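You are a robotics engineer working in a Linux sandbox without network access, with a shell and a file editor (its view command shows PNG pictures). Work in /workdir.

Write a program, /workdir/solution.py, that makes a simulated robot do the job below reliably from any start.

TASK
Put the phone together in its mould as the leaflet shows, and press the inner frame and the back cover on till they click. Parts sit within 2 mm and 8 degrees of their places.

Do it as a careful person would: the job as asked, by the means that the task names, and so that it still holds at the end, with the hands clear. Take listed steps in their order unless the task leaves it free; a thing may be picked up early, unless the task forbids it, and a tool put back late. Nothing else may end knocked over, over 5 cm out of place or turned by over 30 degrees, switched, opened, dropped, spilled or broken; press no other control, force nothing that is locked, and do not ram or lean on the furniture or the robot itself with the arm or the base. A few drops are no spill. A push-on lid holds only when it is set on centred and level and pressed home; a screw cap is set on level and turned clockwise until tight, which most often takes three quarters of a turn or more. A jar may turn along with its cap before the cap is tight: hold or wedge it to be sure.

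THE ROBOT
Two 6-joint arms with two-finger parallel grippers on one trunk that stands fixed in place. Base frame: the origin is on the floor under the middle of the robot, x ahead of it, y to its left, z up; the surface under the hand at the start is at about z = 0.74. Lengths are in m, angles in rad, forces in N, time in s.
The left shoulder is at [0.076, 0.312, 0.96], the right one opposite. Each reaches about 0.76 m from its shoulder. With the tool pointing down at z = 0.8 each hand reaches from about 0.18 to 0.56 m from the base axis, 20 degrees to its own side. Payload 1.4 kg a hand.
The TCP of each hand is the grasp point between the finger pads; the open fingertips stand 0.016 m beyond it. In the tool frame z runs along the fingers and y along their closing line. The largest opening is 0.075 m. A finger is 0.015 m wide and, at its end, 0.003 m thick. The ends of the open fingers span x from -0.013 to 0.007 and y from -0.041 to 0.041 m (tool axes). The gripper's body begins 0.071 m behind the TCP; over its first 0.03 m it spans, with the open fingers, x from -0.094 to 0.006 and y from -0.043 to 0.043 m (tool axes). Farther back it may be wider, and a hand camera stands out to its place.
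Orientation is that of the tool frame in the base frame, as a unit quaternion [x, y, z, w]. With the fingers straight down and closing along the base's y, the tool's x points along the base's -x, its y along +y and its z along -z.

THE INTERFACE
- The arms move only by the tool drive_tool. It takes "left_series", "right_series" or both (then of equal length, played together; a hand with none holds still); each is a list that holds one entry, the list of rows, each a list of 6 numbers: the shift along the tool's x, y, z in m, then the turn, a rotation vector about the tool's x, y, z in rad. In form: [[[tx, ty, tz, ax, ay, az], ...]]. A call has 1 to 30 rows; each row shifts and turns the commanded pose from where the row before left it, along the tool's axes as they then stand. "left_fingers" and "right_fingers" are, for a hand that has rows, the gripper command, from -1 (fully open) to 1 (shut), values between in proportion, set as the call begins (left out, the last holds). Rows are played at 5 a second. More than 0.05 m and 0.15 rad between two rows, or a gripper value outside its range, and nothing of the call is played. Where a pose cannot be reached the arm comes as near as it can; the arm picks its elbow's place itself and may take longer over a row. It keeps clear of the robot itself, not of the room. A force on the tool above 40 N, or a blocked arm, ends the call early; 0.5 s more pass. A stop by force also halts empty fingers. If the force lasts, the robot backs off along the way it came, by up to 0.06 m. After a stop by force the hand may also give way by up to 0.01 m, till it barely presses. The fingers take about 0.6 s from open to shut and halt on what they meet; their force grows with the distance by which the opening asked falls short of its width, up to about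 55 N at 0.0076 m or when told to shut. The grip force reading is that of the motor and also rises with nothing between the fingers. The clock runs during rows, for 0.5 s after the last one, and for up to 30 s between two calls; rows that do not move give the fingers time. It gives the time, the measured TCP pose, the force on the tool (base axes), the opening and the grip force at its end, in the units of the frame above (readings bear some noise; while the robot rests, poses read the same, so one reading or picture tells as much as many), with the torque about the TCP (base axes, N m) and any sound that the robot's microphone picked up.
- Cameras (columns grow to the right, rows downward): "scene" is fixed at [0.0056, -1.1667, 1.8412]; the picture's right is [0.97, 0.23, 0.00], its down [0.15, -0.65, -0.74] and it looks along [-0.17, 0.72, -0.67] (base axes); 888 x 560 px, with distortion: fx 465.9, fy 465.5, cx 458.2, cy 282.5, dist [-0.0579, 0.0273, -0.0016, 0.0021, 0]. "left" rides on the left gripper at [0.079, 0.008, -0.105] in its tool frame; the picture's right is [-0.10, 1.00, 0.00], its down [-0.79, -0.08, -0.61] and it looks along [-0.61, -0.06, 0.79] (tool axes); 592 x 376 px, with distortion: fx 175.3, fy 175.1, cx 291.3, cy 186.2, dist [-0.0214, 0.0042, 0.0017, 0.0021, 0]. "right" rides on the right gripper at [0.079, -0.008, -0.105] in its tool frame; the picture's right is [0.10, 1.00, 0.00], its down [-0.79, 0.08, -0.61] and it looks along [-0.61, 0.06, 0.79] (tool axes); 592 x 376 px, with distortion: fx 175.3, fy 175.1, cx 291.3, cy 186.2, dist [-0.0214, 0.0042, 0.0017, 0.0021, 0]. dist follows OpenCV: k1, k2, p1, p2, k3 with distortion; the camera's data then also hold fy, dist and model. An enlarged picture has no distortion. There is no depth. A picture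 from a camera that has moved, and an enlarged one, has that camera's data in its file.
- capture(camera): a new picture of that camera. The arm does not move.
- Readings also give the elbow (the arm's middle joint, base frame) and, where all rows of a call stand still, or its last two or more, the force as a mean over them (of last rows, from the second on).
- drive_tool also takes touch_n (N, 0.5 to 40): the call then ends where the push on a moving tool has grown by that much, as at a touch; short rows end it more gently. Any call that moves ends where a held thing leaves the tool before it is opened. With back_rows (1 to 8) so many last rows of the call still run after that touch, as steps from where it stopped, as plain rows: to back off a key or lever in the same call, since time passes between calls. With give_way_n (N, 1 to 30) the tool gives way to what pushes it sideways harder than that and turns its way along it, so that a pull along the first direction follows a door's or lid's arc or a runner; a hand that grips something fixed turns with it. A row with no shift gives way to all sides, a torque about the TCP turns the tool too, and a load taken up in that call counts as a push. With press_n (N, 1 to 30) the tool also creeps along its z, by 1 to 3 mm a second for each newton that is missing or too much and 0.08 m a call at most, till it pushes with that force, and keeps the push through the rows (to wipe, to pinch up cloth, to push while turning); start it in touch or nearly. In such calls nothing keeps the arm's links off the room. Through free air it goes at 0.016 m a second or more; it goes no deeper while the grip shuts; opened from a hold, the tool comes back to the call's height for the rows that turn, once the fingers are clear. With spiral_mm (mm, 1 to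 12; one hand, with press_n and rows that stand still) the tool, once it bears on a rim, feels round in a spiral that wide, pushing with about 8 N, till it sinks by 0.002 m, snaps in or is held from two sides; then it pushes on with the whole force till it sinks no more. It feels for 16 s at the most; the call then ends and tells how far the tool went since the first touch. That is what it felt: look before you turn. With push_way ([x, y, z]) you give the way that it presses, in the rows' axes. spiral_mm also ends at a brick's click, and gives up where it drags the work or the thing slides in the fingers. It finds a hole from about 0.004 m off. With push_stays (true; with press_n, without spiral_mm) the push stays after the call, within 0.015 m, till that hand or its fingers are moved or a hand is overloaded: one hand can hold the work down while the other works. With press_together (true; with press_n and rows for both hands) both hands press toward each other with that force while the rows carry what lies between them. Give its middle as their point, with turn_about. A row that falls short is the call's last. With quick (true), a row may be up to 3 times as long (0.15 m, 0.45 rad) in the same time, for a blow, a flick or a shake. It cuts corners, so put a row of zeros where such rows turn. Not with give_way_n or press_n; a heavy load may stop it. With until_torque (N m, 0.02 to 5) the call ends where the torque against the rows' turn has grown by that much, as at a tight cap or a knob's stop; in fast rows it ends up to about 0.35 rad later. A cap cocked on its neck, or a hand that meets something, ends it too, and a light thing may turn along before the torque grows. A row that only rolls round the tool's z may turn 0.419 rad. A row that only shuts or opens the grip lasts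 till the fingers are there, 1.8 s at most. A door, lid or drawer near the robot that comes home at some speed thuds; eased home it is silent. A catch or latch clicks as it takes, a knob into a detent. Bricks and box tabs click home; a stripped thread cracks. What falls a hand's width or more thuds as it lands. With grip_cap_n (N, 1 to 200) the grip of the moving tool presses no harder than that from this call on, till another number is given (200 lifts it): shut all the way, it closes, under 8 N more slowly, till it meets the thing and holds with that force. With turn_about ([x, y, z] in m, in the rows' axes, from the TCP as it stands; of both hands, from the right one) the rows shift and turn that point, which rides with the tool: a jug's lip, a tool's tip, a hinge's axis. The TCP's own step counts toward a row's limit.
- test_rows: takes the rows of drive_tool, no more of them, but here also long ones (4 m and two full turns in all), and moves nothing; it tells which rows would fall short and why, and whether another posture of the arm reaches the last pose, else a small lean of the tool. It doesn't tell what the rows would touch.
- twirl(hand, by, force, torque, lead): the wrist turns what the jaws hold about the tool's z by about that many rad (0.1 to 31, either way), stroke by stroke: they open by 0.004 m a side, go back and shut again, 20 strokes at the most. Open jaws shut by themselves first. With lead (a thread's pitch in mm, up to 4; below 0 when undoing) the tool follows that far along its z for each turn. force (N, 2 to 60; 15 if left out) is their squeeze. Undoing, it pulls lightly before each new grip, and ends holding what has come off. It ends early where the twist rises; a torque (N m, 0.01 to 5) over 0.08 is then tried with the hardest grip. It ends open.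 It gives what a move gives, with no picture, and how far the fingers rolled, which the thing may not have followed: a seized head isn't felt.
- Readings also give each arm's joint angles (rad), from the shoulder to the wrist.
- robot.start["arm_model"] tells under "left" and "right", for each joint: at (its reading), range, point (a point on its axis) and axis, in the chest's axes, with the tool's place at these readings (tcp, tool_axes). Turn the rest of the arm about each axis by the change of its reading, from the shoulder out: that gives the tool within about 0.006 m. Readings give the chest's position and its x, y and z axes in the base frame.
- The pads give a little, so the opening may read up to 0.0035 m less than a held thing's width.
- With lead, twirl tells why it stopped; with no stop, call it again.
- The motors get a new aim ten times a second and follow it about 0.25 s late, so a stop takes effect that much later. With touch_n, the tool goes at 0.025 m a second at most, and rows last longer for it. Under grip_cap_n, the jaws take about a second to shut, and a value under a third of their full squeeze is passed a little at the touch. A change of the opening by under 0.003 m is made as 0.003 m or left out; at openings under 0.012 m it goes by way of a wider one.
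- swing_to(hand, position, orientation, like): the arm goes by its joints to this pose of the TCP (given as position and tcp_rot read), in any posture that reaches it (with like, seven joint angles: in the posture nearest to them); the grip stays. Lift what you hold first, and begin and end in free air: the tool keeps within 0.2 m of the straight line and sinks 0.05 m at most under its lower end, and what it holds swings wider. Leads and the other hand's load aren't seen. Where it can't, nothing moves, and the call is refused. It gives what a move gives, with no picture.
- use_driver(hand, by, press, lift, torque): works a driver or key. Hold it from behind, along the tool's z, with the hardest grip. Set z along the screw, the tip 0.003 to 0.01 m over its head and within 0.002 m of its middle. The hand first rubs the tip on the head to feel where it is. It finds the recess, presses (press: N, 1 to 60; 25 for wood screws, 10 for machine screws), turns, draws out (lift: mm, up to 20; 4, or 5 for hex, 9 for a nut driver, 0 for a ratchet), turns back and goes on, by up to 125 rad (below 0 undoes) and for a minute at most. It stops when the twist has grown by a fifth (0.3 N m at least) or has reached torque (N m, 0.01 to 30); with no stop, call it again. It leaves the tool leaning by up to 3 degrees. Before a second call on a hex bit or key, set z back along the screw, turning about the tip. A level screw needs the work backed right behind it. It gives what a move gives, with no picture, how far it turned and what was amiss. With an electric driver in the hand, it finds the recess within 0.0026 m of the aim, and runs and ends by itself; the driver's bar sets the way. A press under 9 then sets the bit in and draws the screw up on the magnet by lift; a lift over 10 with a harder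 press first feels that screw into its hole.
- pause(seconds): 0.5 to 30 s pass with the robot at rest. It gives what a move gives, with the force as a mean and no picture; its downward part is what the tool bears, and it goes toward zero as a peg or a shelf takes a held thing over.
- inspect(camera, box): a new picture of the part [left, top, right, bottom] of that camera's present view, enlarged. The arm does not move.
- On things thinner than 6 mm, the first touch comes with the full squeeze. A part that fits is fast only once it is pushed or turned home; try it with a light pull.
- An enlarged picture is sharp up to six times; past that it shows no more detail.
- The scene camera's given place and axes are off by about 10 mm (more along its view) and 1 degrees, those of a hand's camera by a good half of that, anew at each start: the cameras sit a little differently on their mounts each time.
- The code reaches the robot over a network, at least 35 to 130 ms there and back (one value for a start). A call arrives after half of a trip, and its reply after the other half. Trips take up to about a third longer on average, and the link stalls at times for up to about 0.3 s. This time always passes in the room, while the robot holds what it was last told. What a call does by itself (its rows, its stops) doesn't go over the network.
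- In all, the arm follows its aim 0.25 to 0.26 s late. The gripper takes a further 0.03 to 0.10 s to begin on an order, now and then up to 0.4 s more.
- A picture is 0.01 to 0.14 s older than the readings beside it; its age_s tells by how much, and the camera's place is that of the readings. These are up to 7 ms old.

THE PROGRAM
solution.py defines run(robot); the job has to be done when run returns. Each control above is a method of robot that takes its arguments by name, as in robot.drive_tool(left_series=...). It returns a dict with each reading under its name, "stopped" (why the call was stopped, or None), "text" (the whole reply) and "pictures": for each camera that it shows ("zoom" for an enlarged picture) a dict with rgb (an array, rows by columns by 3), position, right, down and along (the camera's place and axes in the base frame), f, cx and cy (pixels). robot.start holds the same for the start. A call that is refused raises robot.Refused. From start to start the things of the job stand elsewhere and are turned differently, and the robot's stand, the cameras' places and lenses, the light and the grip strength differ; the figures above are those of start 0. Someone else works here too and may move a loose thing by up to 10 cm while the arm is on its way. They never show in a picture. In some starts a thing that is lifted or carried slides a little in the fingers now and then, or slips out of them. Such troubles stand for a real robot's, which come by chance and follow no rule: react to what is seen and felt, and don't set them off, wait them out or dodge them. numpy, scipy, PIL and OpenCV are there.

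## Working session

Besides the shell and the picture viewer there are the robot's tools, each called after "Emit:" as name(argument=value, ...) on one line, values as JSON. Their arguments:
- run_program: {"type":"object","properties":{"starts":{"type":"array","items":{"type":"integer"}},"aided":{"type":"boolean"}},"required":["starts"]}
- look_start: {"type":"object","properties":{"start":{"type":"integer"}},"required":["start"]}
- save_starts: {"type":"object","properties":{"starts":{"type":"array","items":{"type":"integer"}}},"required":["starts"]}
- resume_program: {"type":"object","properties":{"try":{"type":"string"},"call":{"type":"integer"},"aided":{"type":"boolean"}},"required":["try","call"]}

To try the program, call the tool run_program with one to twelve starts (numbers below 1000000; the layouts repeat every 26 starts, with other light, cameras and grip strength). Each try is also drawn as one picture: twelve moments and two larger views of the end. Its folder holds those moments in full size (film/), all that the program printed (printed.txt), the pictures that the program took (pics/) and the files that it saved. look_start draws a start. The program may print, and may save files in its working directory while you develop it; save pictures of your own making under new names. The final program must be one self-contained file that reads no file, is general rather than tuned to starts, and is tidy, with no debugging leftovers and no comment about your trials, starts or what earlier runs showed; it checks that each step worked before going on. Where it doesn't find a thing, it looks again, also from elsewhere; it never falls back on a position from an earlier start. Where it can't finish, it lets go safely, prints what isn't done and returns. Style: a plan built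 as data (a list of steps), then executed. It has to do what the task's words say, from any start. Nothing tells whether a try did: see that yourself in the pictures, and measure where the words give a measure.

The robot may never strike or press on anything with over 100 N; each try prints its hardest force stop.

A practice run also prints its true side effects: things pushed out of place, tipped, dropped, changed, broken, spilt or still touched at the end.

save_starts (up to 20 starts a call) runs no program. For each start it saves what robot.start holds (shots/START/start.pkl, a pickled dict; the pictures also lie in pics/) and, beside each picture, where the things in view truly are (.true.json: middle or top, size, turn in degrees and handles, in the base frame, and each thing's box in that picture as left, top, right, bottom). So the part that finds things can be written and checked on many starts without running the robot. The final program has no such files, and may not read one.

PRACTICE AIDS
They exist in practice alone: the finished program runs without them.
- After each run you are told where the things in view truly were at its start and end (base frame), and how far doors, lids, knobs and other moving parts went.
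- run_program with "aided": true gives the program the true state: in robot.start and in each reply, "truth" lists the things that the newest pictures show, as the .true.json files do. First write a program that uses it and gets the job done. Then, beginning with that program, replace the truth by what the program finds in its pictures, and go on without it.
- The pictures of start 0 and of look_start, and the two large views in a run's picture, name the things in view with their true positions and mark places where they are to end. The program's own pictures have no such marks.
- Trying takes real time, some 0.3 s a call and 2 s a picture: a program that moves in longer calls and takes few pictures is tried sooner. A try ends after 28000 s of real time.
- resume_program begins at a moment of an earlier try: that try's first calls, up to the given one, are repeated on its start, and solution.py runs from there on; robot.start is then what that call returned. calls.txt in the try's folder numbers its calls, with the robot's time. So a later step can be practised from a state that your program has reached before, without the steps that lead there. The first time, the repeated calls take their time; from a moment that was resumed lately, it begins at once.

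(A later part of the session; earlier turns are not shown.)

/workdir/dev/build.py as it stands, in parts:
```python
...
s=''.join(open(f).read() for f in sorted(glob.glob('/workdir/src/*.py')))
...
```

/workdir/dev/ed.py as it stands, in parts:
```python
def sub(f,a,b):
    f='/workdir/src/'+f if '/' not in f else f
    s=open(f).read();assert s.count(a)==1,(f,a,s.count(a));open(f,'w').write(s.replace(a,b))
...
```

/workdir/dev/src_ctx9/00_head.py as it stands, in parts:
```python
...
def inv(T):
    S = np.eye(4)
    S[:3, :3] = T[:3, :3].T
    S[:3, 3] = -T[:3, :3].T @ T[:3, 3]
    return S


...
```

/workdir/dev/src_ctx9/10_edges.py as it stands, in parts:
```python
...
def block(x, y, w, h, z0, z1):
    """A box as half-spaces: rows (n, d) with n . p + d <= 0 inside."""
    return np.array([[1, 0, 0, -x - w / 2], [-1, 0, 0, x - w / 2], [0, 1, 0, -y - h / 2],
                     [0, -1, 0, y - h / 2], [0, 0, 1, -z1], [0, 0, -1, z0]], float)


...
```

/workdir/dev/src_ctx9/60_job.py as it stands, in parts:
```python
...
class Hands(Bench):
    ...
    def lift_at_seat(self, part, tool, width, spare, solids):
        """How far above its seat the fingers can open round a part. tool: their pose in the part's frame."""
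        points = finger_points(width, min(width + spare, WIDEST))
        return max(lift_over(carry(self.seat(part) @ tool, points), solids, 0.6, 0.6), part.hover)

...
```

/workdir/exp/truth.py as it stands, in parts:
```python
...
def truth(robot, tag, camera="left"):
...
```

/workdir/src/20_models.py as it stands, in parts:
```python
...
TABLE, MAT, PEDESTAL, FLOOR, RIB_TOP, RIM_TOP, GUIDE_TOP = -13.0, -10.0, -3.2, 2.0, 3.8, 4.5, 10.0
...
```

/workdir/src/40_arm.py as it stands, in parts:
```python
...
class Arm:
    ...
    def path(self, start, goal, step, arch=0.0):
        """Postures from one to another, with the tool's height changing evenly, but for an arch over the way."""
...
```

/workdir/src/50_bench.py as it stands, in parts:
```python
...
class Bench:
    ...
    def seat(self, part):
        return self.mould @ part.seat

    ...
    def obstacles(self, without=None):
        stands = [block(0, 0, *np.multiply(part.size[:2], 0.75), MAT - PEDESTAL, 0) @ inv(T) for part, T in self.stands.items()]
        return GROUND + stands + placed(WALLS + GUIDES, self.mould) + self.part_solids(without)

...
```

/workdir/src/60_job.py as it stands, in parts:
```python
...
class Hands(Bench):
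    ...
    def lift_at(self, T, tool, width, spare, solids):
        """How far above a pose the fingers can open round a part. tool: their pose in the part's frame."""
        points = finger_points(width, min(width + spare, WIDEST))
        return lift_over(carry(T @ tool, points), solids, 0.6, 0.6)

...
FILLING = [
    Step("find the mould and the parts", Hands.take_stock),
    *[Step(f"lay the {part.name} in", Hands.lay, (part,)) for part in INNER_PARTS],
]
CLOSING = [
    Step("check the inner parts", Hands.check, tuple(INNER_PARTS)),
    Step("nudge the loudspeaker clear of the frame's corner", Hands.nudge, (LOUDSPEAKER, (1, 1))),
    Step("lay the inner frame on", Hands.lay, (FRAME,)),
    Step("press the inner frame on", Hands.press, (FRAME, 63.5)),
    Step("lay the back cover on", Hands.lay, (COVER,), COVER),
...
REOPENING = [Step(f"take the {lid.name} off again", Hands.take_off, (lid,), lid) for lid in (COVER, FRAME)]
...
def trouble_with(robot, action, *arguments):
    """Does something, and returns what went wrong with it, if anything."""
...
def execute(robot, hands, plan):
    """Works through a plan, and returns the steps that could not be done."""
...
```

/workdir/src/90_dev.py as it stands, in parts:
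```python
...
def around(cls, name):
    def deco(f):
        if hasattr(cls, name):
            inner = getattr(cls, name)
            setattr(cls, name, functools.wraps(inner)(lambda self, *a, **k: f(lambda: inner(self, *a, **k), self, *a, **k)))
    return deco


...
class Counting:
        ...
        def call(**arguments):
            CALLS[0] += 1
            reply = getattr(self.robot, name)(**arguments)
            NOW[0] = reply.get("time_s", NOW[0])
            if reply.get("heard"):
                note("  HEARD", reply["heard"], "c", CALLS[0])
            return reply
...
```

```bash
cd /workdir; cat src/50_bench.py
```

```text
# ---------------------------------------------------------------- the bench as the cameras see it

TRANSIT = 21.0    # the height at which the fingertips pass over everything on the mat


def raised(T, height):
    return pose((0, 0, height)) @ T


def at_transit(tool):
    return raised(tool, TRANSIT - carry(tool, (0, 0, TIP))[2])


def levelled(T, z):
    return flat(*T[:2, 3], z, yaw_of(T))


def lies_flat(part, T):
    return np.abs(T[2, :2]) @ part.size[:2] < 1.5


class Bench:
    """Keeps track of the arms, the mould and the parts."""
    SPOTS = [[(0, 0), (-140, 0), (140, 0)], [(-190, -90), (0, -90), (190, -90)], [(190, 90), (0, 90), (-190, 90)]]

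    def __init__(self, robot):
        self.robot, self.belief = robot, Belief()
        self.poses = self.belief.poses
        self.belief.put("mat", np.eye(4), np.zeros(6))
        self.mats = self.find_mats()
        self.arms = [Arm(robot, side, self.mats[0]) for side in ("right", "left")]
        self.active, self.mould_known, self.was_low = None, False, False
        self.loose, self.fitted, self.stands, self.setbacks = set(), set(), {}, 0
        # The part in the active hand, how it was taken, its pose in the tool's frame, and how it then looked.
        self.held = self.grip = self.in_hand = self.held_view = None

    @property
    def mould(self):
        return self.poses["mould"]

    def seat(self, part):
        return self.mould @ part.seat

    def over_mould(self, point, margin=0.0):
        return self.mould_known and (np.abs(carry(inv(self.mould), point)[:2]) < (75 + margin, 34 + margin)).all()

    def known_parts(self):
        return {part: self.seat(part) if part in self.fitted else self.poses[part]
                for part in PARTS if part in self.fitted | self.loose}

    def part_solids(self, without=None):
        return [part.solid @ inv(T) for part, T in self.known_parts().items() if part is not without]

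    def obstacles(self, without=None):
        stands = [block(0, 0, *np.multiply(part.size[:2], 0.75), MAT - PEDESTAL, 0) @ inv(T) for part, T in self.stands.items()]
        return GROUND + stands + placed(WALLS + GUIDES, self.mould) + self.part_solids(without)

    # -- taking bearings

    def find_mats(self):
        """Rough work frames from the first pictures, the likeliest first."""
        found = []
        for name, data in self.robot.start["pictures"].items():
            eye = from_axes([data["right"], data["down"], data["along"]], 1000 * np.array(data["position"]))
            solids = [] if name == "scene" else placed(hand_solids(WIDEST), inv(camera_mount(name)))
            found.append(Sight([Picture(data)], inv(eye), solids).locate(
                MAT_EDGE, MAT_PAINT, np.array([450.0, 0]), 420, 740 - TABLE, np.arange(-np.pi, 0, 3 * DEG), 0.08)[0])
        return [f.T for f in sorted(found, key=lambda f: -f.share)]

    def acquire(self, arm):
        """Finds the mat with this arm's camera, and how that camera sits."""
        known, calibrated = [other.errors.frame() for other in self.arms if other.sighted], False
        for point, frame in itertools.product(((0, 0), (70, -40), (-70, -40), (0, 60)), known + self.mats):
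            arm.errors = Errors(arm.chain, frame)
            arm.go(self.viewpoint(arm, point, 150))
            calibrated = calibrated or arm.calibrate()
            arm.fingers(WIDEST)
            eye = inv(arm.tool @ arm.mount)
            sight = Sight([arm.picture(carry(eye, area(-330, 330, -220, 220, MAT)))], eye, arm.solids)
            rough = sight.locate(MAT_EDGE, MAT_PAINT, np.zeros(2), 150, 0, np.arange(-20, 21) * DEG, 0.12)[0].T
            starts = [rough @ pose((x, y, 0)) for x in range(-70, 71, 35) for y in (-35, 0, 35)] + [np.eye(4)]
            found = max((sight.fit(MAT_EDGE, T, [30, 30, 10, 0.04, 0.04, 0.1], narrowing(25, 0.8), grain=0.5)
                         for T in starts), key=lambda f: f.count)
            if calibrated and found.share > 0.85 and found.count > 150:
                arm.errors, arm.sighted = Errors(arm.chain, levelled(frame @ found.T, frame[2, 3])), True
                self.belief.reset(arm, Errors.DOUBT)
                self.belief.expect(arm, "mat")
                self.belief.learn(arm, "mat", arm.mount @ eye @ found.T, found.doubt)
                return
        raise Trouble("the mat was not found")

    def blinds(self):
        """What hides things from the active camera, in its frame."""
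        arm = self.active
        return arm.solids + (placed([hull(self.held.box(0.8))], inv(arm.mount) @ self.in_hand) if self.held else [])

    def shown(self, thing, model, camera=None):
        """What the active camera, where it is or at another pose, would see of a thing's edges."""
        arm, T = self.active, self.poses[thing]
        camera = arm.tool @ arm.mount if camera is None else camera
        eye = camera[:3, 3]
        points = carry(T, model.seen_from(carry(inv(T), eye)))
        guides = placed(GUIDES, self.mould) if self.mould_known else []
        seen = carry(inv(camera), points)
        return model[arm.in_view(seen) & ~hidden(seen, np.zeros(3), self.blinds())
                     & ~hidden(points, eye, guides, -0.3) & ~hidden(points, eye, self.part_solids(thing), 0.7)]

    def observe(self, sight, thing, model, reach, grain=0.1, share=0.6, shift=0.0):
        """Corrects the belief and the sight by a thing that shows where it is due, or a shift from there, if it does."""
        if len(model.cues) < 12:
            return False
        arm, T = self.active, self.poses[thing]
        doubt = self.belief.expect(arm, thing)
        if shift:
            found = sight.seek(model, T, doubt, reach, grain, shift)
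        else:
            found = sight.fit(model, T, doubt, narrowing(reach), grain=grain)
        if found.share < share or found.count < 12:
            return False
        self.belief.learn(arm, thing, arm.mount @ sight.T @ found.T, found.doubt)
        sight.T = inv(arm.tool @ arm.mount)
        return True

    def sight(self, points, details):
        """Pictures of some points together, and of further sets of points enlarged."""
        arm = self.active
        if len(points) < 25:
            raise Trouble("the camera has nothing to take its bearings from")
        eye = inv(arm.tool @ arm.mount)
        return Sight([arm.picture(carry(eye, p), 6) for p in (points, *details)], eye, self.blinds())

    def orient(self, sight, thing, model, reach, grain, shift):
        """Observes a thing that gives the hand its bearings, with more and more doubt in the arm's readings."""
        for more, share in ((0, 0.62), (2, 0.55), (6, 0.45)):
            self.belief.blur(self.active, np.r_[more * Errors.BACKLASH, np.zeros(len(Errors.DOUBT) - 6)])
            if self.observe(sight, thing, model, reach, grain, share, shift):
                return True
        return False

    def bearings_by_mould(self, details):
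        model = self.shown("mould", MOULD + CHASSIS)
        sight = self.sight(carry(self.mould, model.corners[:, 0]), details)
        if not self.orient(sight, "mould", model, 1, 0.1, 2):
            self.mould_known = False
            raise Trouble("the mould is not where it was")
        self.observe(sight, "mat", self.shown("mat", MAT_EDGE), 1, 0.5, 0.7)
        return sight

    def bearings_by_mat(self, details, target):
        """Fits all that lies on the mat as one, and then each thing by itself."""
        marks = [("mat", MAT_EDGE, 0.5)] + [("mould", MOULD, 0.25)] * self.mould_known
        marks += [(part, part.edges.thinned(20 + int(sum(part.size) / 2)), 0.35) for part in PARTS if part in self.loose]
        whole = join(self.shown(thing, model).moved(self.poses[thing]) for thing, model, _ in marks)
        sight = self.sight(whole.corners[:, 0], details)
        if not self.orient(sight, "mat", whole, 2, 0.6, 1):
            raise Trouble("the mat was not made out")
        for thing, model, grain in marks + [("mat", RULER, 0.25)]:
            if thing in self.loose:
                self.belief.blur(thing, (0.1, 0.1, 0, 0, 0, 0.002))
            if thing is not target:
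                self.observe(sight, thing, self.shown(thing, model), 1.2, grain, 0.65)
        return sight

    def look(self, *details, target=None, reach=3.0):
        """Takes the active hand's bearings, and those of a part that lies within reach of its pose."""
        arm = self.active
        self.belief.blur(arm, arm.errors.drift(arm.q))
        middle = self.poses[target][:3, 3] if target else arm.tip
        by_mould = self.over_mould(middle, 17) and arm.tip[2] < 80
        if target:
            details = [carry(self.poses[target], target.box(reach + 2))]
        if self.mould_known:
            low = by_mould and arm.tip[2] < TRANSIT - 6
            self.belief.blur("mould", np.array([1, 1, 0, 0, 0, 0.007]) * (0.3 if low or self.was_low else 0.05))
            self.was_low = low
        sight = self.bearings_by_mould(details) if by_mould else self.bearings_by_mat(details, target)
        if target:
            model = self.shown(target, target.marks if self.over_mould(middle) else target.edges)
            if not self.observe(sight, target, model, 1, 0.15, 0.75, reach / 3):
                self.belief.blur(target, (2, 2, 0, 0, 0, 0.06 if target.symmetry else 0))
                if not self.observe(sight, target, model, 1, 0.15, 0.55, reach / 3):
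                    self.loose.discard(target)
                    self.fitted.discard(target)
                    raise Trouble(f"the {target.name} is not where it was")
        sight.solids = arm.solids
        return sight

    def suppose(self, part, T, shift, height, tilt, turn):
        """Starts afresh on a part's pose, with these doubts."""
        self.belief.put(part, T, [shift, shift, height, tilt, tilt, turn if part.symmetry else 0])

    # -- getting about

    def use(self, arm):
        if arm is not self.active:
            self.park()
            self.active = arm
        if not arm.sighted:
            self.acquire(arm)
        return arm

    def park(self):
        arm, self.active = self.active, None
        if arm:
            if arm.sighted:
                self.rise(arm, 70)
            rest = arm.chain.solve(pose((250, np.sign(arm.chain.points[0, 1]) * 440, 970)) @ DOWN)
            arm.follow(arm.path(arm.q, rest, 40))

    def rise(self, arm, height):
        """Straight up, till the fingertips are at least at this height."""
        if arm.tip[2] < height - 3:
            first = [raised(arm.tool, k) for k in (1.5, 4, 8) if arm.tip[2] + k < min(height - 2, 18)]
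            arm.go(*map(arm.within_reach, first + [raised(arm.tool, height - arm.tip[2])]), step=15)

    def travel(self, goal):
        """Up, across and down to a tool pose."""
        arm = self.active
        tip = carry(goal, (0, 0, TIP))
        if np.linalg.norm(tip[:2] - arm.tip[:2]) > 6 or np.linalg.norm(twist(inv(goal) @ arm.tool)[3:]) > 0.1:
            self.rise(arm, TRANSIT)
            arm.go(arm.within_reach(raised(goal, max(TRANSIT - tip[2], 0))), arch=0.2)
            if tip[2] >= TRANSIT - 3:
                return
        arm.go(goal, step=7)

    def viewpoint(self, arm, point, height):
        """A tool pose with the fingertips at about this height from which the camera has a clear view of a point."""
        axis = carry(inv(arm.errors.frame()), arm.chain.points[0])[:2]
        out = np.array(point[:2]) - axis
        distance = np.clip(np.linalg.norm(out) - 0.38 * (height + 121) + 79, 200, 420)
        tilt = max(np.arctan2(np.linalg.norm(out) - distance + 79, height + 121) - 21 * DEG, 0)
        above = flat(*(axis + unit(out) * distance), height + TIP, np.arctan2(out[1], out[0]))
        return arm.within_reach(above @ pose(turn=(0, -0.8 * tilt, 0)) @ DOWN)

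    def nearest_arm(self, point):
        frame = next((arm.errors.frame() for arm in self.arms if arm.sighted), self.mats[0])
        return min(self.arms, key=lambda arm: np.linalg.norm((carry(frame, (*point[:2], 0)) - arm.chain.points[0])[:2])
                   - 40 * (arm is self.active))

    # -- finding things

    def survey(self, x, y):
        """A sight of the bench round a point, with that point. It also finds the mould, if that is wanted and there."""
        arm = self.active if self.held else self.use(self.nearest_arm((x, y)))
        self.travel(self.viewpoint(arm, (x, y), 150))
        if not self.held:
            arm.fingers(WIDEST)
        sight = self.look(*[area(x, x + 115 * a, y, y + 125 * b, PEDESTAL, 2) for a, b in CORNERS])
        if not self.mould_known:
            self.spot_mould(sight, np.array([x, y], float))
        return sight, np.array([x, y], float)

    def spot_mould(self, sight, middle):
        fits, doubt = [], [10, 10, 1, 0.005, 0.005, 0.1]
        rough = sight.locate(PLATE, PLATE_PAINT, middle, 170, 0, np.arange(-np.pi / 2, np.pi / 2, 2 * DEG), 0.3)[0].T
        for T in (rough, rough @ flat(0, 0, 0, np.pi)):
            T = sight.fit(MOULD, T, doubt, narrowing(5, 0.8)).T
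            fits.append(sight.fit(MOULD + CHASSIS, T, doubt, (0.7, 0.5, 0.4)))
        if "mould" in self.poses:
            best = max(fits, key=lambda f: np.cos(yaw_of(f.T) - yaw_of(self.mould)))
        else:
            best = max(fits, key=lambda f: f.count)
        if best.count > 150:
            self.belief.put("mould", levelled(best.T, 0), [3, 3, 0, 0, 0, 0.02])
            self.mould_known = self.observe(sight, "mould", self.shown("mould", MOULD), 2, 0.2, shift=1)

    def find_mould(self):
        for spot in ((0, 0), (-90, -30), (90, -30), (0, 70), (0, -90)):
            if not self.mould_known:
                self.survey(*spot)
        if not self.mould_known:
            raise Trouble("the mould was not found")

    def candidates(self, part, surveys, turn, height):
        """Where the part may lie, the likeliest first. Its turn and height may be off from those on its stand by so much."""
        model, found = part.edges, []
        scale = np.clip(30 / model.radius, 0.5, 1.8)
        step, turn = 1.5 / scale / model.radius, min(turn, np.pi / part.symmetry) if part.symmetry else 0
        yaws = yaw_of(self.mould) + np.arange(-turn, turn + step / 2, step)
        paint = part.paint + [(BLUE, ring(part.size[0] + 7, part.size[1] + 7, 0))]
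        for (sight, middle), corner in itertools.product(surveys, CORNERS):
            found += [(sight, f) for f in sight.locate(model, paint, middle + 60 * np.array(corner), 62, PEDESTAL, yaws, scale)]
        others = [T[:2, 3] for other, T in self.known_parts().items() if other is not part]
        found = [(sight, f) for sight, f in found if all(np.linalg.norm(f.T[:2, 3] - other) > 5 for other in others)]
        fits = []
        for sight, rough in sorted(found, key=lambda pair: -pair[1].share)[:8]:
            ray = rough.T[:3, :3].T @ unit(sight.eye - rough.T[:3, 3])
            along = np.r_[ray * height / ray[2], 0, 0, 0]
            doubt = covariance([1.2, 1.2, 0.1, 0.005, 0.005, 0.05 if part.symmetry else 1e-4]) + np.outer(along, along)
            fine = sight.seek(model, rough.T, doubt, 1)
            if all(np.linalg.norm(fine.T[:2, 3] - f.T[:2, 3]) > 3 for f in fits):
                fits.append(Fit(fine.T, (rough.share + fine.share) / 2))
        return sorted(fits, key=lambda f: -f.share)

    def take_stock(self):
        """Finds the mould, and the parts that lie on their stands."""
        surveys = [self.survey(*spot) for spot in self.SPOTS[0]]
        self.find_mould()
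        for part in sorted(PARTS, key=lambda part: -np.prod(part.size)):
            found = self.candidates(part, surveys, 12 * DEG, 0.3)
            if found and found[0].share > 0.6:
                self.suppose(part, levelled(found[0].T, PEDESTAL), 1, 0, 0, 0.03)
                self.stands[part] = self.poses[part]
                self.loose.add(part)

    def find(self, part):
        """Looks for a part that may lie anyhow: first round where it was last, then all over the mat."""
        last, barren = [[self.poses[part][:2, 3]]] if part in self.poses else [], []
        for spots in last + self.SPOTS:
            surveys = [self.survey(*spot) for spot in spots]
            self.find_mould()
            for found in self.candidates(part, surveys, np.pi, 6)[:2]:
                if found.share > 0.45 and all(np.linalg.norm(found.T[:2, 3] - spot) > 4 for spot in barren):
                    barren.append(found.T[:2, 3])
                    if self.confirm(part, found.T):
                        return
        raise Trouble(f"the {part.name} was not found")

    def confirm(self, part, T):
        """Whether a close look bears out that the part lies near T; if so, it is taken to lie where it was seen."""
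        self.suppose(part, T, 2.5, 5, 0.08, 0.05)
        try:
            T = self.examine(part, 4)
        except Trouble:
            return False
        level = min((TABLE, MAT, PEDESTAL, 0), key=lambda z: abs(z - T[2, 3]))
        if abs(level - T[2, 3]) < 1.4 and lies_flat(part, T):
            self.suppose(part, levelled(T, level), 1, 0, 0, 0.02)
        self.loose.add(part)
        return True

    def examine(self, part, reach):
        """Measures a part from two sides."""
        middle = self.poses[part][:3, 3]
        if not self.active or np.linalg.norm(self.active.tip[:2] - middle[:2]) > max(part.size) / 2 + 8:
            self.travel(self.viewpoint(self.use(self.nearest_arm(middle)), middle, TRANSIT + 10))
        arm = self.active
        self.rise(arm, TRANSIT)
        arm.fingers(WIDEST)
        first = unit(self.look(target=part, reach=reach).eye - middle)

        def worth(T):
            camera = T @ arm.mount
            count = len(self.shown(part, part.marks.thinned(30), camera).cues)
            bearings = len(self.shown("mould", MOULD, camera).cues) if self.over_mould(middle) else 1
            ray = unit(camera[:3, 3] - middle)
            return count * bearings * ray[2] * min(np.linalg.norm(ray - first), 0.45) * (arm.room(T) > 0.1)
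        ways = [(70 * np.cos(a), 70 * np.sin(a), 0) for a in np.arange(0, 360, 30) * DEG]
        self.travel(max((pose(way) @ arm.tool for way in ways), key=worth))
        self.look(target=part, reach=reach / 2)
        return self.poses[part]
```

```bash
cd /workdir; cat src/90_dev.py; cat dev/build.py dev/plan.py exp/cont.py exp/pop.py exp/truth.py
```

```text
import pickle, time, traceback, copy, base64, zlib
np.set_printoptions(precision=2, suppress=True, linewidth=220)
D6 = np.array([1, 1, 1, 1 / DEG, 1 / DEG, 1 / DEG])
LOG, LOOKS, CALLS, FITS, BENCH, PENDING = [], [], [0], [None], [None], []


def show(w):
    if isinstance(w, (float, np.floating)):
        return "%.2f" % w
    if isinstance(w, np.ndarray) and w.shape == (6,):
        return "[" + " ".join("%.2f" % v for v in w * D6) + "]"
    if isinstance(w, (list, tuple)):
        return "(" + " ".join(show(v) for v in w) + ")"
    if isinstance(w, Part):
        return w.name
    return str(w)


def note(*words):
    LOG.append(" ".join(show(w) for w in words))
    with open("log.txt", "a") as f:
        f.write(LOG[-1] + "\n")


def around(cls, name):
    def deco(f):
        if hasattr(cls, name):
            inner = getattr(cls, name)
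            setattr(cls, name, functools.wraps(inner)(lambda self, *a, **k: f(lambda: inner(self, *a, **k), self, *a, **k)))
    return deco


@around(Sight, "fit")
def _(call, self, model, *a, **k):
    found = call()
    FITS[0] = (model, found, self.T.copy())
    return found


@around(Sight, "seek")
def _(call, self, model, *a, **k):
    found = call()
    FITS[0] = (model, found, self.T.copy())
    return found


@around(Bench, "__init__")
def _(call, self, robot):
    BENCH[0] = self
    call()


@around(Bench, "sight")
def _(call, self, *a):
    sight, arm = call(), self.active
    LOOKS.append(dict(T=sight.T.copy(), solids=sight.solids, pictures=[
        dict(f=p.f, cx=p.centre[0], cy=p.centre[1], png=cv2.imencode(".jpg", p.rgb.astype(np.uint8), [cv2.IMWRITE_JPEG_QUALITY, 96, cv2.IMWRITE_JPEG_SAMPLING_FACTOR, cv2.IMWRITE_JPEG_SAMPLING_FACTOR_444])[1]) for p in sight.pictures],
        mount=arm.mount, side=arm.side, opening=arm.opening, q=arm.q, held=self.held and self.held.name, in_hand=self.in_hand,
        fits=[], fitted=[p.name for p in self.fitted], loose={p.name: self.poses[p] for p in self.loose}, call=CALLS[0]))
    return sight


def keep_fit(name, ok=True):
    if FITS[0] and LOOKS:
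        model, found, eye = FITS[0]
        LOOKS[-1]["fits"].append(dict(name=name, ok=ok, model={k: v.astype(np.float32) if v.dtype == float else v for k, v in vars(model).items()} if name not in ("mat", "mould") else None,
                                      found=vars(found), eye=eye))


@around(Bench, "observe")
def _(call, self, sight, thing, model, *a, **k):
    FITS[0] = None
    ok = call()
    if FITS[0]:
        f = FITS[0][1]
        target = isinstance(thing, Part) and len(a) == 4
        if target or not isinstance(thing, Part):
            keep_fit(show(thing), ok)
            name = show(thing)[:3]
            if thing == "mat":
                name = "rul" if (model.cues == STROKE).all() else "mat" if (model.cues == COOL).all() else "all"
            elif thing == "mould" and not (model.cues == WARM).any():
                name = "cha"
            PENDING.append("%s%s %.2f/%d" % ("" if ok else "!", name, f.share, f.count) + (" " + show(twist(self.poses[thing] if ok else f.T)) if target else ""))
        else:
            PENDING.append("+" if ok else "-")
    return ok


@around(Bench, "look")
def _(call, self, *a, **k):
    arm = self.active
    before, mould = arm.tip, self.poses.get("mould")
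    PENDING.clear()
    try:
        return call()
    finally:
        moved = np.linalg.norm((self.mould - mould)[:2, 3]) if mould is not None else 0
        if LOOKS:
            LOOKS[-1].update(tool=arm.tool, mould=self.poses.get("mould"))
        note(f"  L{len(LOOKS) - 1}{arm.side[0]} t{NOW[0]:.0f} c{CALLS[0]} tip", arm.tip.round(1), "d", (arm.tip - before).round(1), " ".join(PENDING).replace("+ ", "+").replace("- ", "-"), "MOULD MOVED %.1f" % moved if moved > .4 else "")


@around(Bench, "acquire")
def _(call, self, arm):
    call()
    note("acquire", arm.side, twist(inv(camera_mount(arm.side)) @ arm.mount), twist(arm.errors.frame()), "c", CALLS[0])


@around(Bench, "spot_mould")
def _(call, self, *a):
    call()
    note("MOULD", self.mould_known, twist(self.mould) if self.mould_known else "")


@around(Bench, "candidates")
def _(call, self, part, *a):
    found = call()
    note("cand", part, [(f.share, *f.T[:3, 3], yaw_of(f.T) / DEG) for f in found[:3]])
    return found


@around(Hands, "choose_grip")
def _(call, self, part):
    t = time.process_time()
    grip = call()
    lean = twist(inv(grip.spot) @ grip.tool @ DOWN) * D6
    elbows = [grip.arm.errors.posture(T @ grip.tool)[2] for T in (self.lying(part), self.seat(part))]
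    note("PICK", part, grip.arm.side, "spot", twist(grip.spot), "roll/pitch", lean[3:5].round(0), "elbows", elbows, "cost", grip.cost, "cpu", time.process_time() - t, "c", CALLS[0])
    self.dev_grip = (part, grip)
    return grip


@around(Arm, "fingers")
def _(call, self, opening):
    call()
    if abs(self.opening - opening) > 1:
        note("  FINGERS", opening, "got", self.opening, "c", CALLS[0])


@around(Arm, "grip")
def _(call, self, forces):
    b = BENCH[0]
    part, grip = b.dev_grip
    miss = twist(inv(b.lying(part) @ grip.spot) @ self.tool @ inv(grip.tool) @ grip.spot)
    before = self.tip
    call()
    note("  CLOSED at", miss, "opening", self.opening, "of", grip.width, "kick", (self.tip - before).round(1))


@around(Hands, "let_go")
def _(call, self, spare):
    note("  RELEASE", self.held, twist(inv(self.seat(self.held)) @ self.active.tool @ self.righted()), "spare", spare, "c", CALLS[0])
    before = self.active.tip
    call()
    LOG[-1] += ""
    note("     kick", (self.active.tip - before).round(1))


HOPS = []


@around(Arm, "hop")
def _(call, self, T):
    call()
    tips = pose((0, 0, TIP))
    HOPS.append((CALLS[0], self.side, self.q, self.posture(T), self.bias, (self.tool @ tips - T @ tips)[:3, 3]))


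@around(Hands, "home_in")
def _(call, self, *a):
    n = len(HOPS)
    try:
        call()
    finally:
        e = np.array([h[-1] for h in HOPS[n:]]).reshape(-1, 3)
        note("  HOPS", len(e), "first", e[:1].round(1).ravel(), "rms", np.sqrt((e[1:] ** 2).mean(0)).round(1) if len(e) > 1 else "", "bias", str((self.active.bias / DEG).round(1)))


@around(Arm, "push")
def _(call, self, *a):
    c = CALLS[0]
    call()
    note("  PUSH clicks", self.clicks, "calls", CALLS[0] - c, "tip", self.tip.round(1))


@around(Arm, "take_aim")
def _(call, self):
    note("  AIM", self.side, "c", CALLS[0])
    call()


@around(Hands, "view_of_held")
def _(call, self, sight):
    f = call()
    keep_fit("held")
    note("     held %.2f/%d" % (f.share, f.count), self.active.opening, twist(f.T), "to seat", twist(inv(self.seat(self.held)) @ self.active.tool @ self.in_hand))
    return f


@around(Hands, "see_held")
def _(call, self):
    before = self.in_hand
    call()
    if self.in_hand is not before:
        note("  SLID", twist(inv(before) @ self.in_hand))


@around(Hands, "pick")
def _(call, self, part):
    call()
    grip = self.grip
    note("  IN HAND", twist(inv(grip.spot) @ inv(self.in_hand) @ inv(grip.tool) @ grip.spot))


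@around(Hands, "offset")
def _(call, self, part):
    T = call()
    sd = np.sqrt(np.diag(self.belief.P[self.belief.slots[part], self.belief.slots[part]]))
    note("  OFFSET", part, twist(T), "sd z", sd[2], "c", CALLS[0])
    return T


@around(Hands, "coax")
def _(call, self, part, offset):
    note("  COAX", part)
    call()


@around(Hands, "lay")
def _(call, self, part):
    save_state(self, part.name)
    return call()


@around(Hands, "press")
def _(call, self, part, opening):
    save_state(self, "press " + part.name)
    return call()


@around(Hands, "check")
def _(call, self, *parts):
    save_state(self, "check")
    return call()


@around(Hands, "nudge")
def _(call, self, part, way):
    save_state(self, "nudge")
    return call()


@around(Hands, "take_off")
def _(call, self, part):
    save_state(self, "take off " + part.name)
    return call()


for step in FILLING + CLOSING + REOPENING:
    step.action = getattr(Hands, step.action.__name__)
NOW = [0]


def trouble_init(self, text):
    Exception.__init__(self, text)
    note("TROUBLE", text, "c", CALLS[0])


Trouble.__init__ = trouble_init


class Counting:
    def __init__(self, robot):
        self.robot, self.start, self.Refused = robot, robot.start, robot.Refused

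    def __getattr__(self, name):
        def call(**arguments):
            CALLS[0] += 1
            reply = getattr(self.robot, name)(**arguments)
            NOW[0] = reply.get("time_s", NOW[0])
            if reply.get("heard"):
                note("  HEARD", reply["heard"], "c", CALLS[0])
            return reply
        return call


def all_parts():
    return {p.name: p for p in INNER_PARTS + [FRAME, COVER]}


class Saver(pickle.Pickler):
    def persistent_id(self, x):
        if isinstance(x, Counting):
            return "robot"
        if isinstance(x, Part):
            return "part:" + x.name
        if isinstance(x, type) and globals().get(x.__name__) is x and x.__module__ == Part.__module__:
            return "class:" + x.__name__


def save_state(bench, tag=""):
    for arm in bench.arms:
        arm.lens = dict(arm.lens, rgb=np.zeros(arm.lens["rgb"].shape[:2] + (0,), np.uint8))
    with open(f"state_{CALLS[0]}.pkl", "wb") as f:
        Saver(f, 2).dump(bench)
    note("STATE", tag, CALLS[0])


def load_state(robot, data, calls):
    import io

    class Loader(pickle.Unpickler):
        def persistent_load(self, x):
            return robot if x == "robot" else all_parts()[x[5:]] if x.startswith("part:") else globals()[x[6:]]
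    CALLS[0] = calls
    BENCH[0] = Loader(io.BytesIO(zlib.decompress(base64.b64decode(data)))).load()
    b = BENCH[0]
    if not hasattr(b, "setbacks"):
        b.setbacks = 0
        b.stands = {p: flat(-(s[0, 3] - s[1, 3]) / 2 * s[0, 0] - (s[2, 3] - s[3, 3]) / 2 * s[2, 0], -(s[0, 3] - s[1, 3]) / 2 * s[0, 1] - (s[2, 3] - s[3, 3]) / 2 * s[2, 1], PEDESTAL, np.arctan2(s[0, 1], s[0, 0])) for p, s in b.stands.items()}
    return b


STATE, plain_run, EXPERIMENT = None, run, None


def run(robot):
    robot = Counting(robot)
    try:
        if STATE:
            EXPERIMENT(load_state(robot, *STATE))
        else:
            plain_run(robot)
    except Exception:
        note(traceback.format_exc())
    finally:
        note("END calls", CALLS[0], "cpu", time.process_time())
        pickle.dump(LOOKS, open("looks.pkl", "wb"))
        pickle.dump(HOPS, open("hops.pkl", "wb"))
        print("\n".join(l[-200:] for l in LOG if l.startswith("Traceback")))
"""build.py [exp.py] [run call] : builds solution.py for development"""
import sys,glob,base64,zlib
a=sys.argv[1:]
s=''.join(open(f).read() for f in sorted(glob.glob('/workdir/src/*.py')))
if a and a[0].endswith('.py'): s+='\n\n'+open(a.pop(0)).read()
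if a:
    d=open(glob.glob(f'/workdir/runs/{a[0]}*/state_{a[1]}.pkl')[0],'rb').read()
    s+=f'\nSTATE = ({base64.b64encode(zlib.compress(d))!r}, {a[1]})\n'
open('/workdir/solution.py','w').write(s)
compile(s,'solution.py','exec')
print(len(s))
"""offline test of the grip planner on the true layouts"""
from common import *
import json
class R:
    def swing_to(s,**k): return s.start
P=dict(zip([p.name for p in INNER_PARTS+[FRAME,COVER]],[(150,-55,3),(-140,-55,-4),(140,5,6),(200,5,-2),(205,-80,-4),(205,-40,3),(-140,5,0),(-200,-55,6),(0,108,3),(-148,105,0),(148,105,0)]))
L={4:(393,-65,-90),8:(393,-15,-90),24:(443,-65,-90),17:(443,-15,-90),0:(443,85,-90),2:(443,135,-90),9:(493,-15,-90),20:(493,35,-90),6:(493,85,-90),18:(493,135,-90),3:(430,338,-45)}
for s in ([int(a) for a in sys.argv[1:]] or L):
    r=R();r.start=pickle.load(open(f'shots/{s}/start.pkl','rb'));x,y,a=L[s]
    W=flat(x,y,753,a*DEG)@pose((0,20,0))
    Bench.find_mats=lambda self:[W]
    b=Hands(r);b.belief.put('mould',flat(0,-20,0),np.zeros(6));b.mould_known=True
    for p in INNER_PARTS+[FRAME,COVER]:
        u,v,w=P[p.name];b.suppose(p,flat(u,v-20,PEDESTAL,w*DEG),1,0,0,0);b.loose.add(p);b.stands[p]=block(0,0,*np.multiply(p.size[:2],.75),MAT-PEDESTAL,0)@inv(b.poses[p])
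    print('start',s,L[s])
    for p in INNER_PARTS+[FRAME,COVER]:
        t=time.time()
        try:
            g=b.choose_grip(p);lean=twist(inv(g.spot)@g.tool@DOWN)*D6
            rooms=[g.arm.errors.posture(T@g.tool)[2] for T in (b.lying(p),b.seat(p)) for h in (0,15)]
            print('  %-15s %s q%4.0f xy %5.1f %5.1f z %.1f roll %2.0f pitch %3.0f hover %.1f cost %.1f elbow %.2f %.2f cpu %.1f'%(p.name,g.arm.side[0],yaw_of(g.spot)/DEG,*g.spot[:3,3],lean[3],-lean[4],b.lift_at_seat(p,g.tool,g.width,2.5,b.obstacles(p)),g.cost,min(rooms[:2]),min(rooms[2:]),time.time()-t))
            b.active=g.arm
        except Trouble as e: print('  ',e,time.time()-t)
        b.loose.discard(p);b.fitted.add(p)
def EXPERIMENT(hands):
    left = list(PLAN[1:])
    done = [i for i, s in enumerate(left) if s.action.__name__ == "lay" and s.arguments[0] in hands.fitted]
    left = left[max(done) + 1:] if done else left
    while left and carry_out(hands.robot, hands, left[0]):
        left.pop(0)
    succeeds(hands.robot, hands.park)
    print("left", [s.text for s in left])
LAST = {}


def truth(robot, tag, camera="left"):
    out = []
    for t in robot.capture(camera=camera).get("truth", []):
        if "leaflet" not in t["name"]:
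            key = (t["tilt"], str(t["foot_top_z"]))
            if LAST.get(t["name"], key) != key:
                out.append(f'{t["name"][-11:]} {t["centre"]} {t["yaw"]} tilt {t["tilt"]} {t["foot_top_z"]};')
            LAST[t["name"]] = key
    note("TRUTH", tag, "c", CALLS[0], *out)

TRACE = [False]


@around(Arm, "play")
def _(call, self, *a, **k):
    try:
        call()
    finally:
        if TRACE[0]:
            truth(self.robot, str(self.tip.round(1)), self.side)


@around(Hands, "place")
def _(call, self, *a):
    TRACE[0] = True
    call()


def EXPERIMENT(hands):
    truth(hands.robot, "check", hands.active.side)
    truth(hands.robot, "scene", "scene")
    for step in PLAN[-4:-2]:
        carry_out(hands.robot, hands, step)
    hands.offset(FRAME)
    TRACE[0] = False
    succeeds(hands.robot, hands.park)
LAST = {}


def truth(robot, tag, camera="left"):
    out = []
    for t in robot.capture(camera=camera).get("truth", []):
        if "leaflet" not in t["name"]:
            key = (t["tilt"], str(t["foot_top_z"]))
            if LAST.get(t["name"], key) != key:
                out.append(f'{t["name"][-11:]} {t["centre"]} {t["yaw"]} tilt {t["tilt"]} {t["foot_top_z"]};')
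            LAST[t["name"]] = key
    note("TRUTH", tag, "c", CALLS[0], *out)
```

```bash
cd /workdir; cat dev/common.py; python3 - <<'E'
import sys
sys.path.insert(0,'dev')
from ed import *
sub('dev/plan.py',"b.stands[p]=block(0,0,*np.multiply(p.size[:2],.75),MAT-PEDESTAL,0)@inv(b.poses[p])","b.stands[p]=b.poses[p]")
sub('dev/plan.py',"b.lift_at_seat(p,g.tool,g.width,2.5,b.obstacles(p))","max(b.lift_at(b.seat(p),g.tool,g.width,2.5,b.obstacles(p)),p.hover)")
E
cat dev/ed.py; timeout 550 python3 dev/plan.py 9 18
```

```text
import glob,pickle,sys,time,os
os.chdir('/workdir')
import numpy as np
np.set_printoptions(precision=2,suppress=True,linewidth=220)
def source(upto=89): return ''.join(open(f).read() for f in sorted(glob.glob('/workdir/src/*.py')) if int(f.split('/')[-1][:2])<=upto)
exec(compile(source(),'src','exec'),globals())
def read_cam(c): return from_axes([c['right'],c['down'],c['along']],1000*np.array(c['position']))
def loadex(path,pre=''):
    V={}
    log,mv=pickle.load(open(path,'rb'))
    for tag,P,r in log:
        c=r['pictures']['zoom'];c['reply']={k:v for k,v in r.items() if k not in('pictures','text')}
        V.setdefault(pre+tag,[]).append(c)
    return V
def draw(p,model,T,solids=(),col=(255,0,0),im=None,k=2):
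    if im is None: im=cv2.resize(p.rgb.astype(np.uint8),None,fx=k,fy=k,interpolation=cv2.INTER_CUBIC)
    P=carry(T,model.seen_from(inv(T)[:3,3]));P=P[~hidden(P,np.zeros(3),solids)&p.shows(P)]
    for u in p.project(P):
        cv2.circle(im,tuple(np.rint(((u+.5)*k-.5)*16).astype(int).tolist()),14,col,-1,cv2.LINE_AA,4)
    return im
def sheet(ims,out,cols=3):
    h=max(i.shape[0] for i in ims);w=max(i.shape[1] for i in ims);W=np.zeros((h*((len(ims)+cols-1)//cols),w*cols,3),np.uint8)
    for k,i in enumerate(ims): W[k//cols*h:k//cols*h+i.shape[0],k%cols*w:k%cols*w+i.shape[1]]=np.nan_to_num(i).clip(0,255)
    cv2.imwrite(out,W[...,::-1])
D6=np.array([1,1,1,1/DEG,1/DEG,1/DEG])
def sub(f,a,b):
    f='/workdir/src/'+f if '/' not in f else f
    s=open(f).read();assert s.count(a)==1,(f,a,s.count(a));open(f,'w').write(s.replace(a,b))
def between(f,a,b,new):
    f='/workdir/src/'+f
    s=open(f).read();i=s.index(a);j=s.index(b,i) if b else len(s);open(f,'w').write(s[:i]+new+s[j:])
start 9 (493, -15, -90)
  logic board     r q  90 xy   0.0   0.0 z 0.2 roll  0 pitch  12 hover 2.2 cost 8.1 elbow 1.75 1.17 cpu 1.4
  charging board  l q  90 xy  -0.0 -11.2 z 0.2 roll -0 pitch  15 hover 2.9 cost 12.0 elbow 1.79 1.07 cpu 1.4
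  large camera    r q   0 xy   0.0   0.0 z 0.7 roll  0 pitch   0 hover 2.4 cost 8.1 elbow 1.37 1.09 cpu 1.1
  small camera    r q   0 xy   0.0   0.0 z 0.6 roll  0 pitch   0 hover 2.2 cost 8.0 elbow 1.48 1.02 cpu 1.6
  earpiece        r q 180 xy   0.0   0.0 z 0.7 roll  0 pitch   3 hover 2.4 cost 6.9 elbow 1.86 1.15 cpu 0.8
  selfie camera   r q   0 xy   0.0   0.0 z 0.5 roll  0 pitch   0 hover 2.6 cost 7.0 elbow 1.73 1.29 cpu 1.3
  motor           l q  90 xy   0.0   0.0 z 0.7 roll -0 pitch  15 hover 2.2 cost 9.0 elbow 1.38 1.15 cpu 2.0
  loudspeaker     l q   0 xy   9.6   0.0 z 0.7 roll  0 pitch   9 hover 2.4 cost 10.5 elbow 1.70 1.04 cpu 0.9
  battery         r q  90 xy   0.0   0.0 z 0.7 roll  0 pitch  36 hover 2.2 cost 16.2 elbow 0.85 1.52 cpu 16.2
  inner frame     l q  90 xy  51.3   0.0 z 0.5 roll  0 pitch  30 hover 4.2 cost 20.4 elbow 0.97 0.94 cpu 10.9
  back cover      r q  90 xy  53.5  20.0 z 1.8 roll -0 pitch  24 hover 2.2 cost 15.4 elbow 0.93 1.35 cpu 8.8
start 18 (493, 135, -90)
  logic board     l q  90 xy   0.0   0.0 z 0.2 roll  0 pitch  12 hover 2.2 cost 8.6 elbow 1.11 1.29 cpu 1.1
  charging board  l q   0 xy   9.6   0.0 z 0.2 roll  0 pitch   0 hover 2.9 cost 9.5 elbow 1.81 1.18 cpu 0.6
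  large camera    l q   0 xy   0.0   0.0 z 0.7 roll  0 pitch  21 hover 2.4 cost 11.4 elbow 0.94 1.08 cpu 1.4
  small camera    l q  90 xy   0.0   0.0 z 0.6 roll  0 pitch  30 hover 2.2 cost 12.3 elbow 0.94 1.58 cpu 2.8
  earpiece        l q   0 xy  -1.7   0.0 z 0.7 roll  0 pitch  18 hover 2.5 cost 10.8 elbow 1.10 1.35 cpu 1.0
  selfie camera   l q   0 xy   0.0   0.0 z 0.5 roll  0 pitch  21 hover 2.2 cost 10.7 elbow 0.91 1.27 cpu 2.1
  motor           l q  90 xy   0.0   0.0 z 0.7 roll -0 pitch   6 hover 2.2 cost 7.0 elbow 1.35 1.33 cpu 0.8
  loudspeaker     l q   0 xy   9.6   0.0 z 0.7 roll  0 pitch   9 hover 2.4 cost 9.1 elbow 1.82 1.53 cpu 0.5
  battery         l q  90 xy   0.0   0.0 z 0.7 roll -0 pitch  24 hover 2.2 cost 11.7 elbow 0.87 1.69 cpu 7.4
  inner frame     l q  90 xy  51.3   0.0 z 0.5 roll  0 pitch  21 hover 4.2 cost 15.9 elbow 1.02 1.45 cpu 7.4
  back cover      r q  90 xy  53.5  20.0 z 1.8 roll  0 pitch  36 hover 2.2 cost 20.9 elbow 0.95 0.87 cpu 9.8
```

```bash
cd /workdir; cat exp/truth.py > exp/cont.py; cat >> exp/cont.py <<'E'


for name in ("pick", "place", "nudge", "press", "take_off"):
    @around(Hands, name)
    def _(call, self, *a, name=name):
        try:
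            call()
        finally:
            truth(self.robot, "after " + name, self.active.side if self.active else "scene")
for step in FILLING + CLOSING + REOPENING:
    step.action = getattr(Hands, step.action.__name__)


def EXPERIMENT(hands):
    truth(hands.robot, "scene", "scene")
    plan = [s for s in FILLING[1:] if s.arguments[0] not in hands.fitted]
    plan = plan + CLOSING if plan else CLOSING[1:]
    left = execute(hands.robot, hands, plan)
    trouble_with(hands.robot, hands.park)
    print("left", [s.text for s in left])
E
grep STATE runs/029_start119/log.txt; python3 dev/build.py exp/cont.py 029_start119 591
```

```text
STATE logic board 35
STATE charging board 99
STATE large camera 138
STATE small camera 208
STATE earpiece 262
STATE selfie camera 315
STATE motor 411
STATE loudspeaker 469
STATE battery 506
STATE check 585
STATE inner frame 591
STATE inner frame 600
STATE press inner frame 650
STATE back cover 663
STATE back cover 680
STATE back cover 710
STATE back cover 738
STATE back cover 759
STATE back cover 797
STATE back cover 828
STATE back cover 849
STATE back cover 877
211193
```

Emit:
resume_program(try="029_start119", call=591, aided=true)

```text
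start 119: the program ran to its end; ended at 1578 s after 342 calls; force stops 0; side effects: none; picture: runs/042_start119/film.png
truly, at the start (base frame, m): green logic board middle [0.438, -0.115, 0.752], turned -87.0 degrees; yellow charging board middle [0.438, 0.175, 0.752], turned -94.0 degrees; large rear camera middle [0.498, -0.105, 0.753], turned -84.0 degrees; small rear camera middle [0.498, -0.165, 0.753], turned -92.0 degrees; earpiece middle [0.413, -0.17, 0.752], turned -94.0 degrees; loudspeaker middle [0.438, 0.235, 0.752], turned -84.0 degrees; slim battery middle [0.601, 0.035, 0.752], turned -87.0 degrees; dark blue inner frame middle [0.598, 0.183, 0.752], turned -90.0 degrees; orange back cover middle [0.598, -0.113, 0.752], turned -90.0 degrees; stripped phone chassis middle [0.493, 0.035, 0.755], turned -90.0 degrees; aluminium phone mould middle [0.493, 0.035, 0.753], turned -90.0 degrees; blue parts mat middle [0.513, 0.035, 0.745], turned -90.0 degrees
truly, at the end (base frame, m): green logic board middle [0.483, -0.011, 0.757], turned -90.0 degrees; yellow charging board middle [0.51, 0.094, 0.758], turned -90.0 degrees; large rear camera middle [0.515, -0.029, 0.758], turned -90.0 degrees; loudspeaker middle [0.473, 0.093, 0.758], turned -90.0 degrees; vibration motor middle [0.489, 0.094, 0.757], turned -102.0 degrees; slim battery middle [0.494, 0.043, 0.758], turned -90.0 degrees; dark blue inner frame middle [0.599, 0.194, 0.752], turned -90.0 degrees; orange back cover middle [0.598, -0.113, 0.752], turned -90.0 degrees
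Trouble: the fingers did not shut on the inner frame
Trouble: the fingers did not shut on the inner frame
Trouble: the fingers did not shut on the inner frame
Trouble: the fingers did not shut on the inner frame
Trouble: the fingers did not shut on the inner frame
Trouble: the fingers did not shut on the inner frame
Trouble: the fingers did not shut on the inner frame
Trouble: the fingers did not shut on the inner frame
Trouble: the fingers did not shut on the inner frame
left ['lay the inner frame on', 'press the inner frame on', 'lay the back cover on', 'press the back cover on', 'take the hands away']
```

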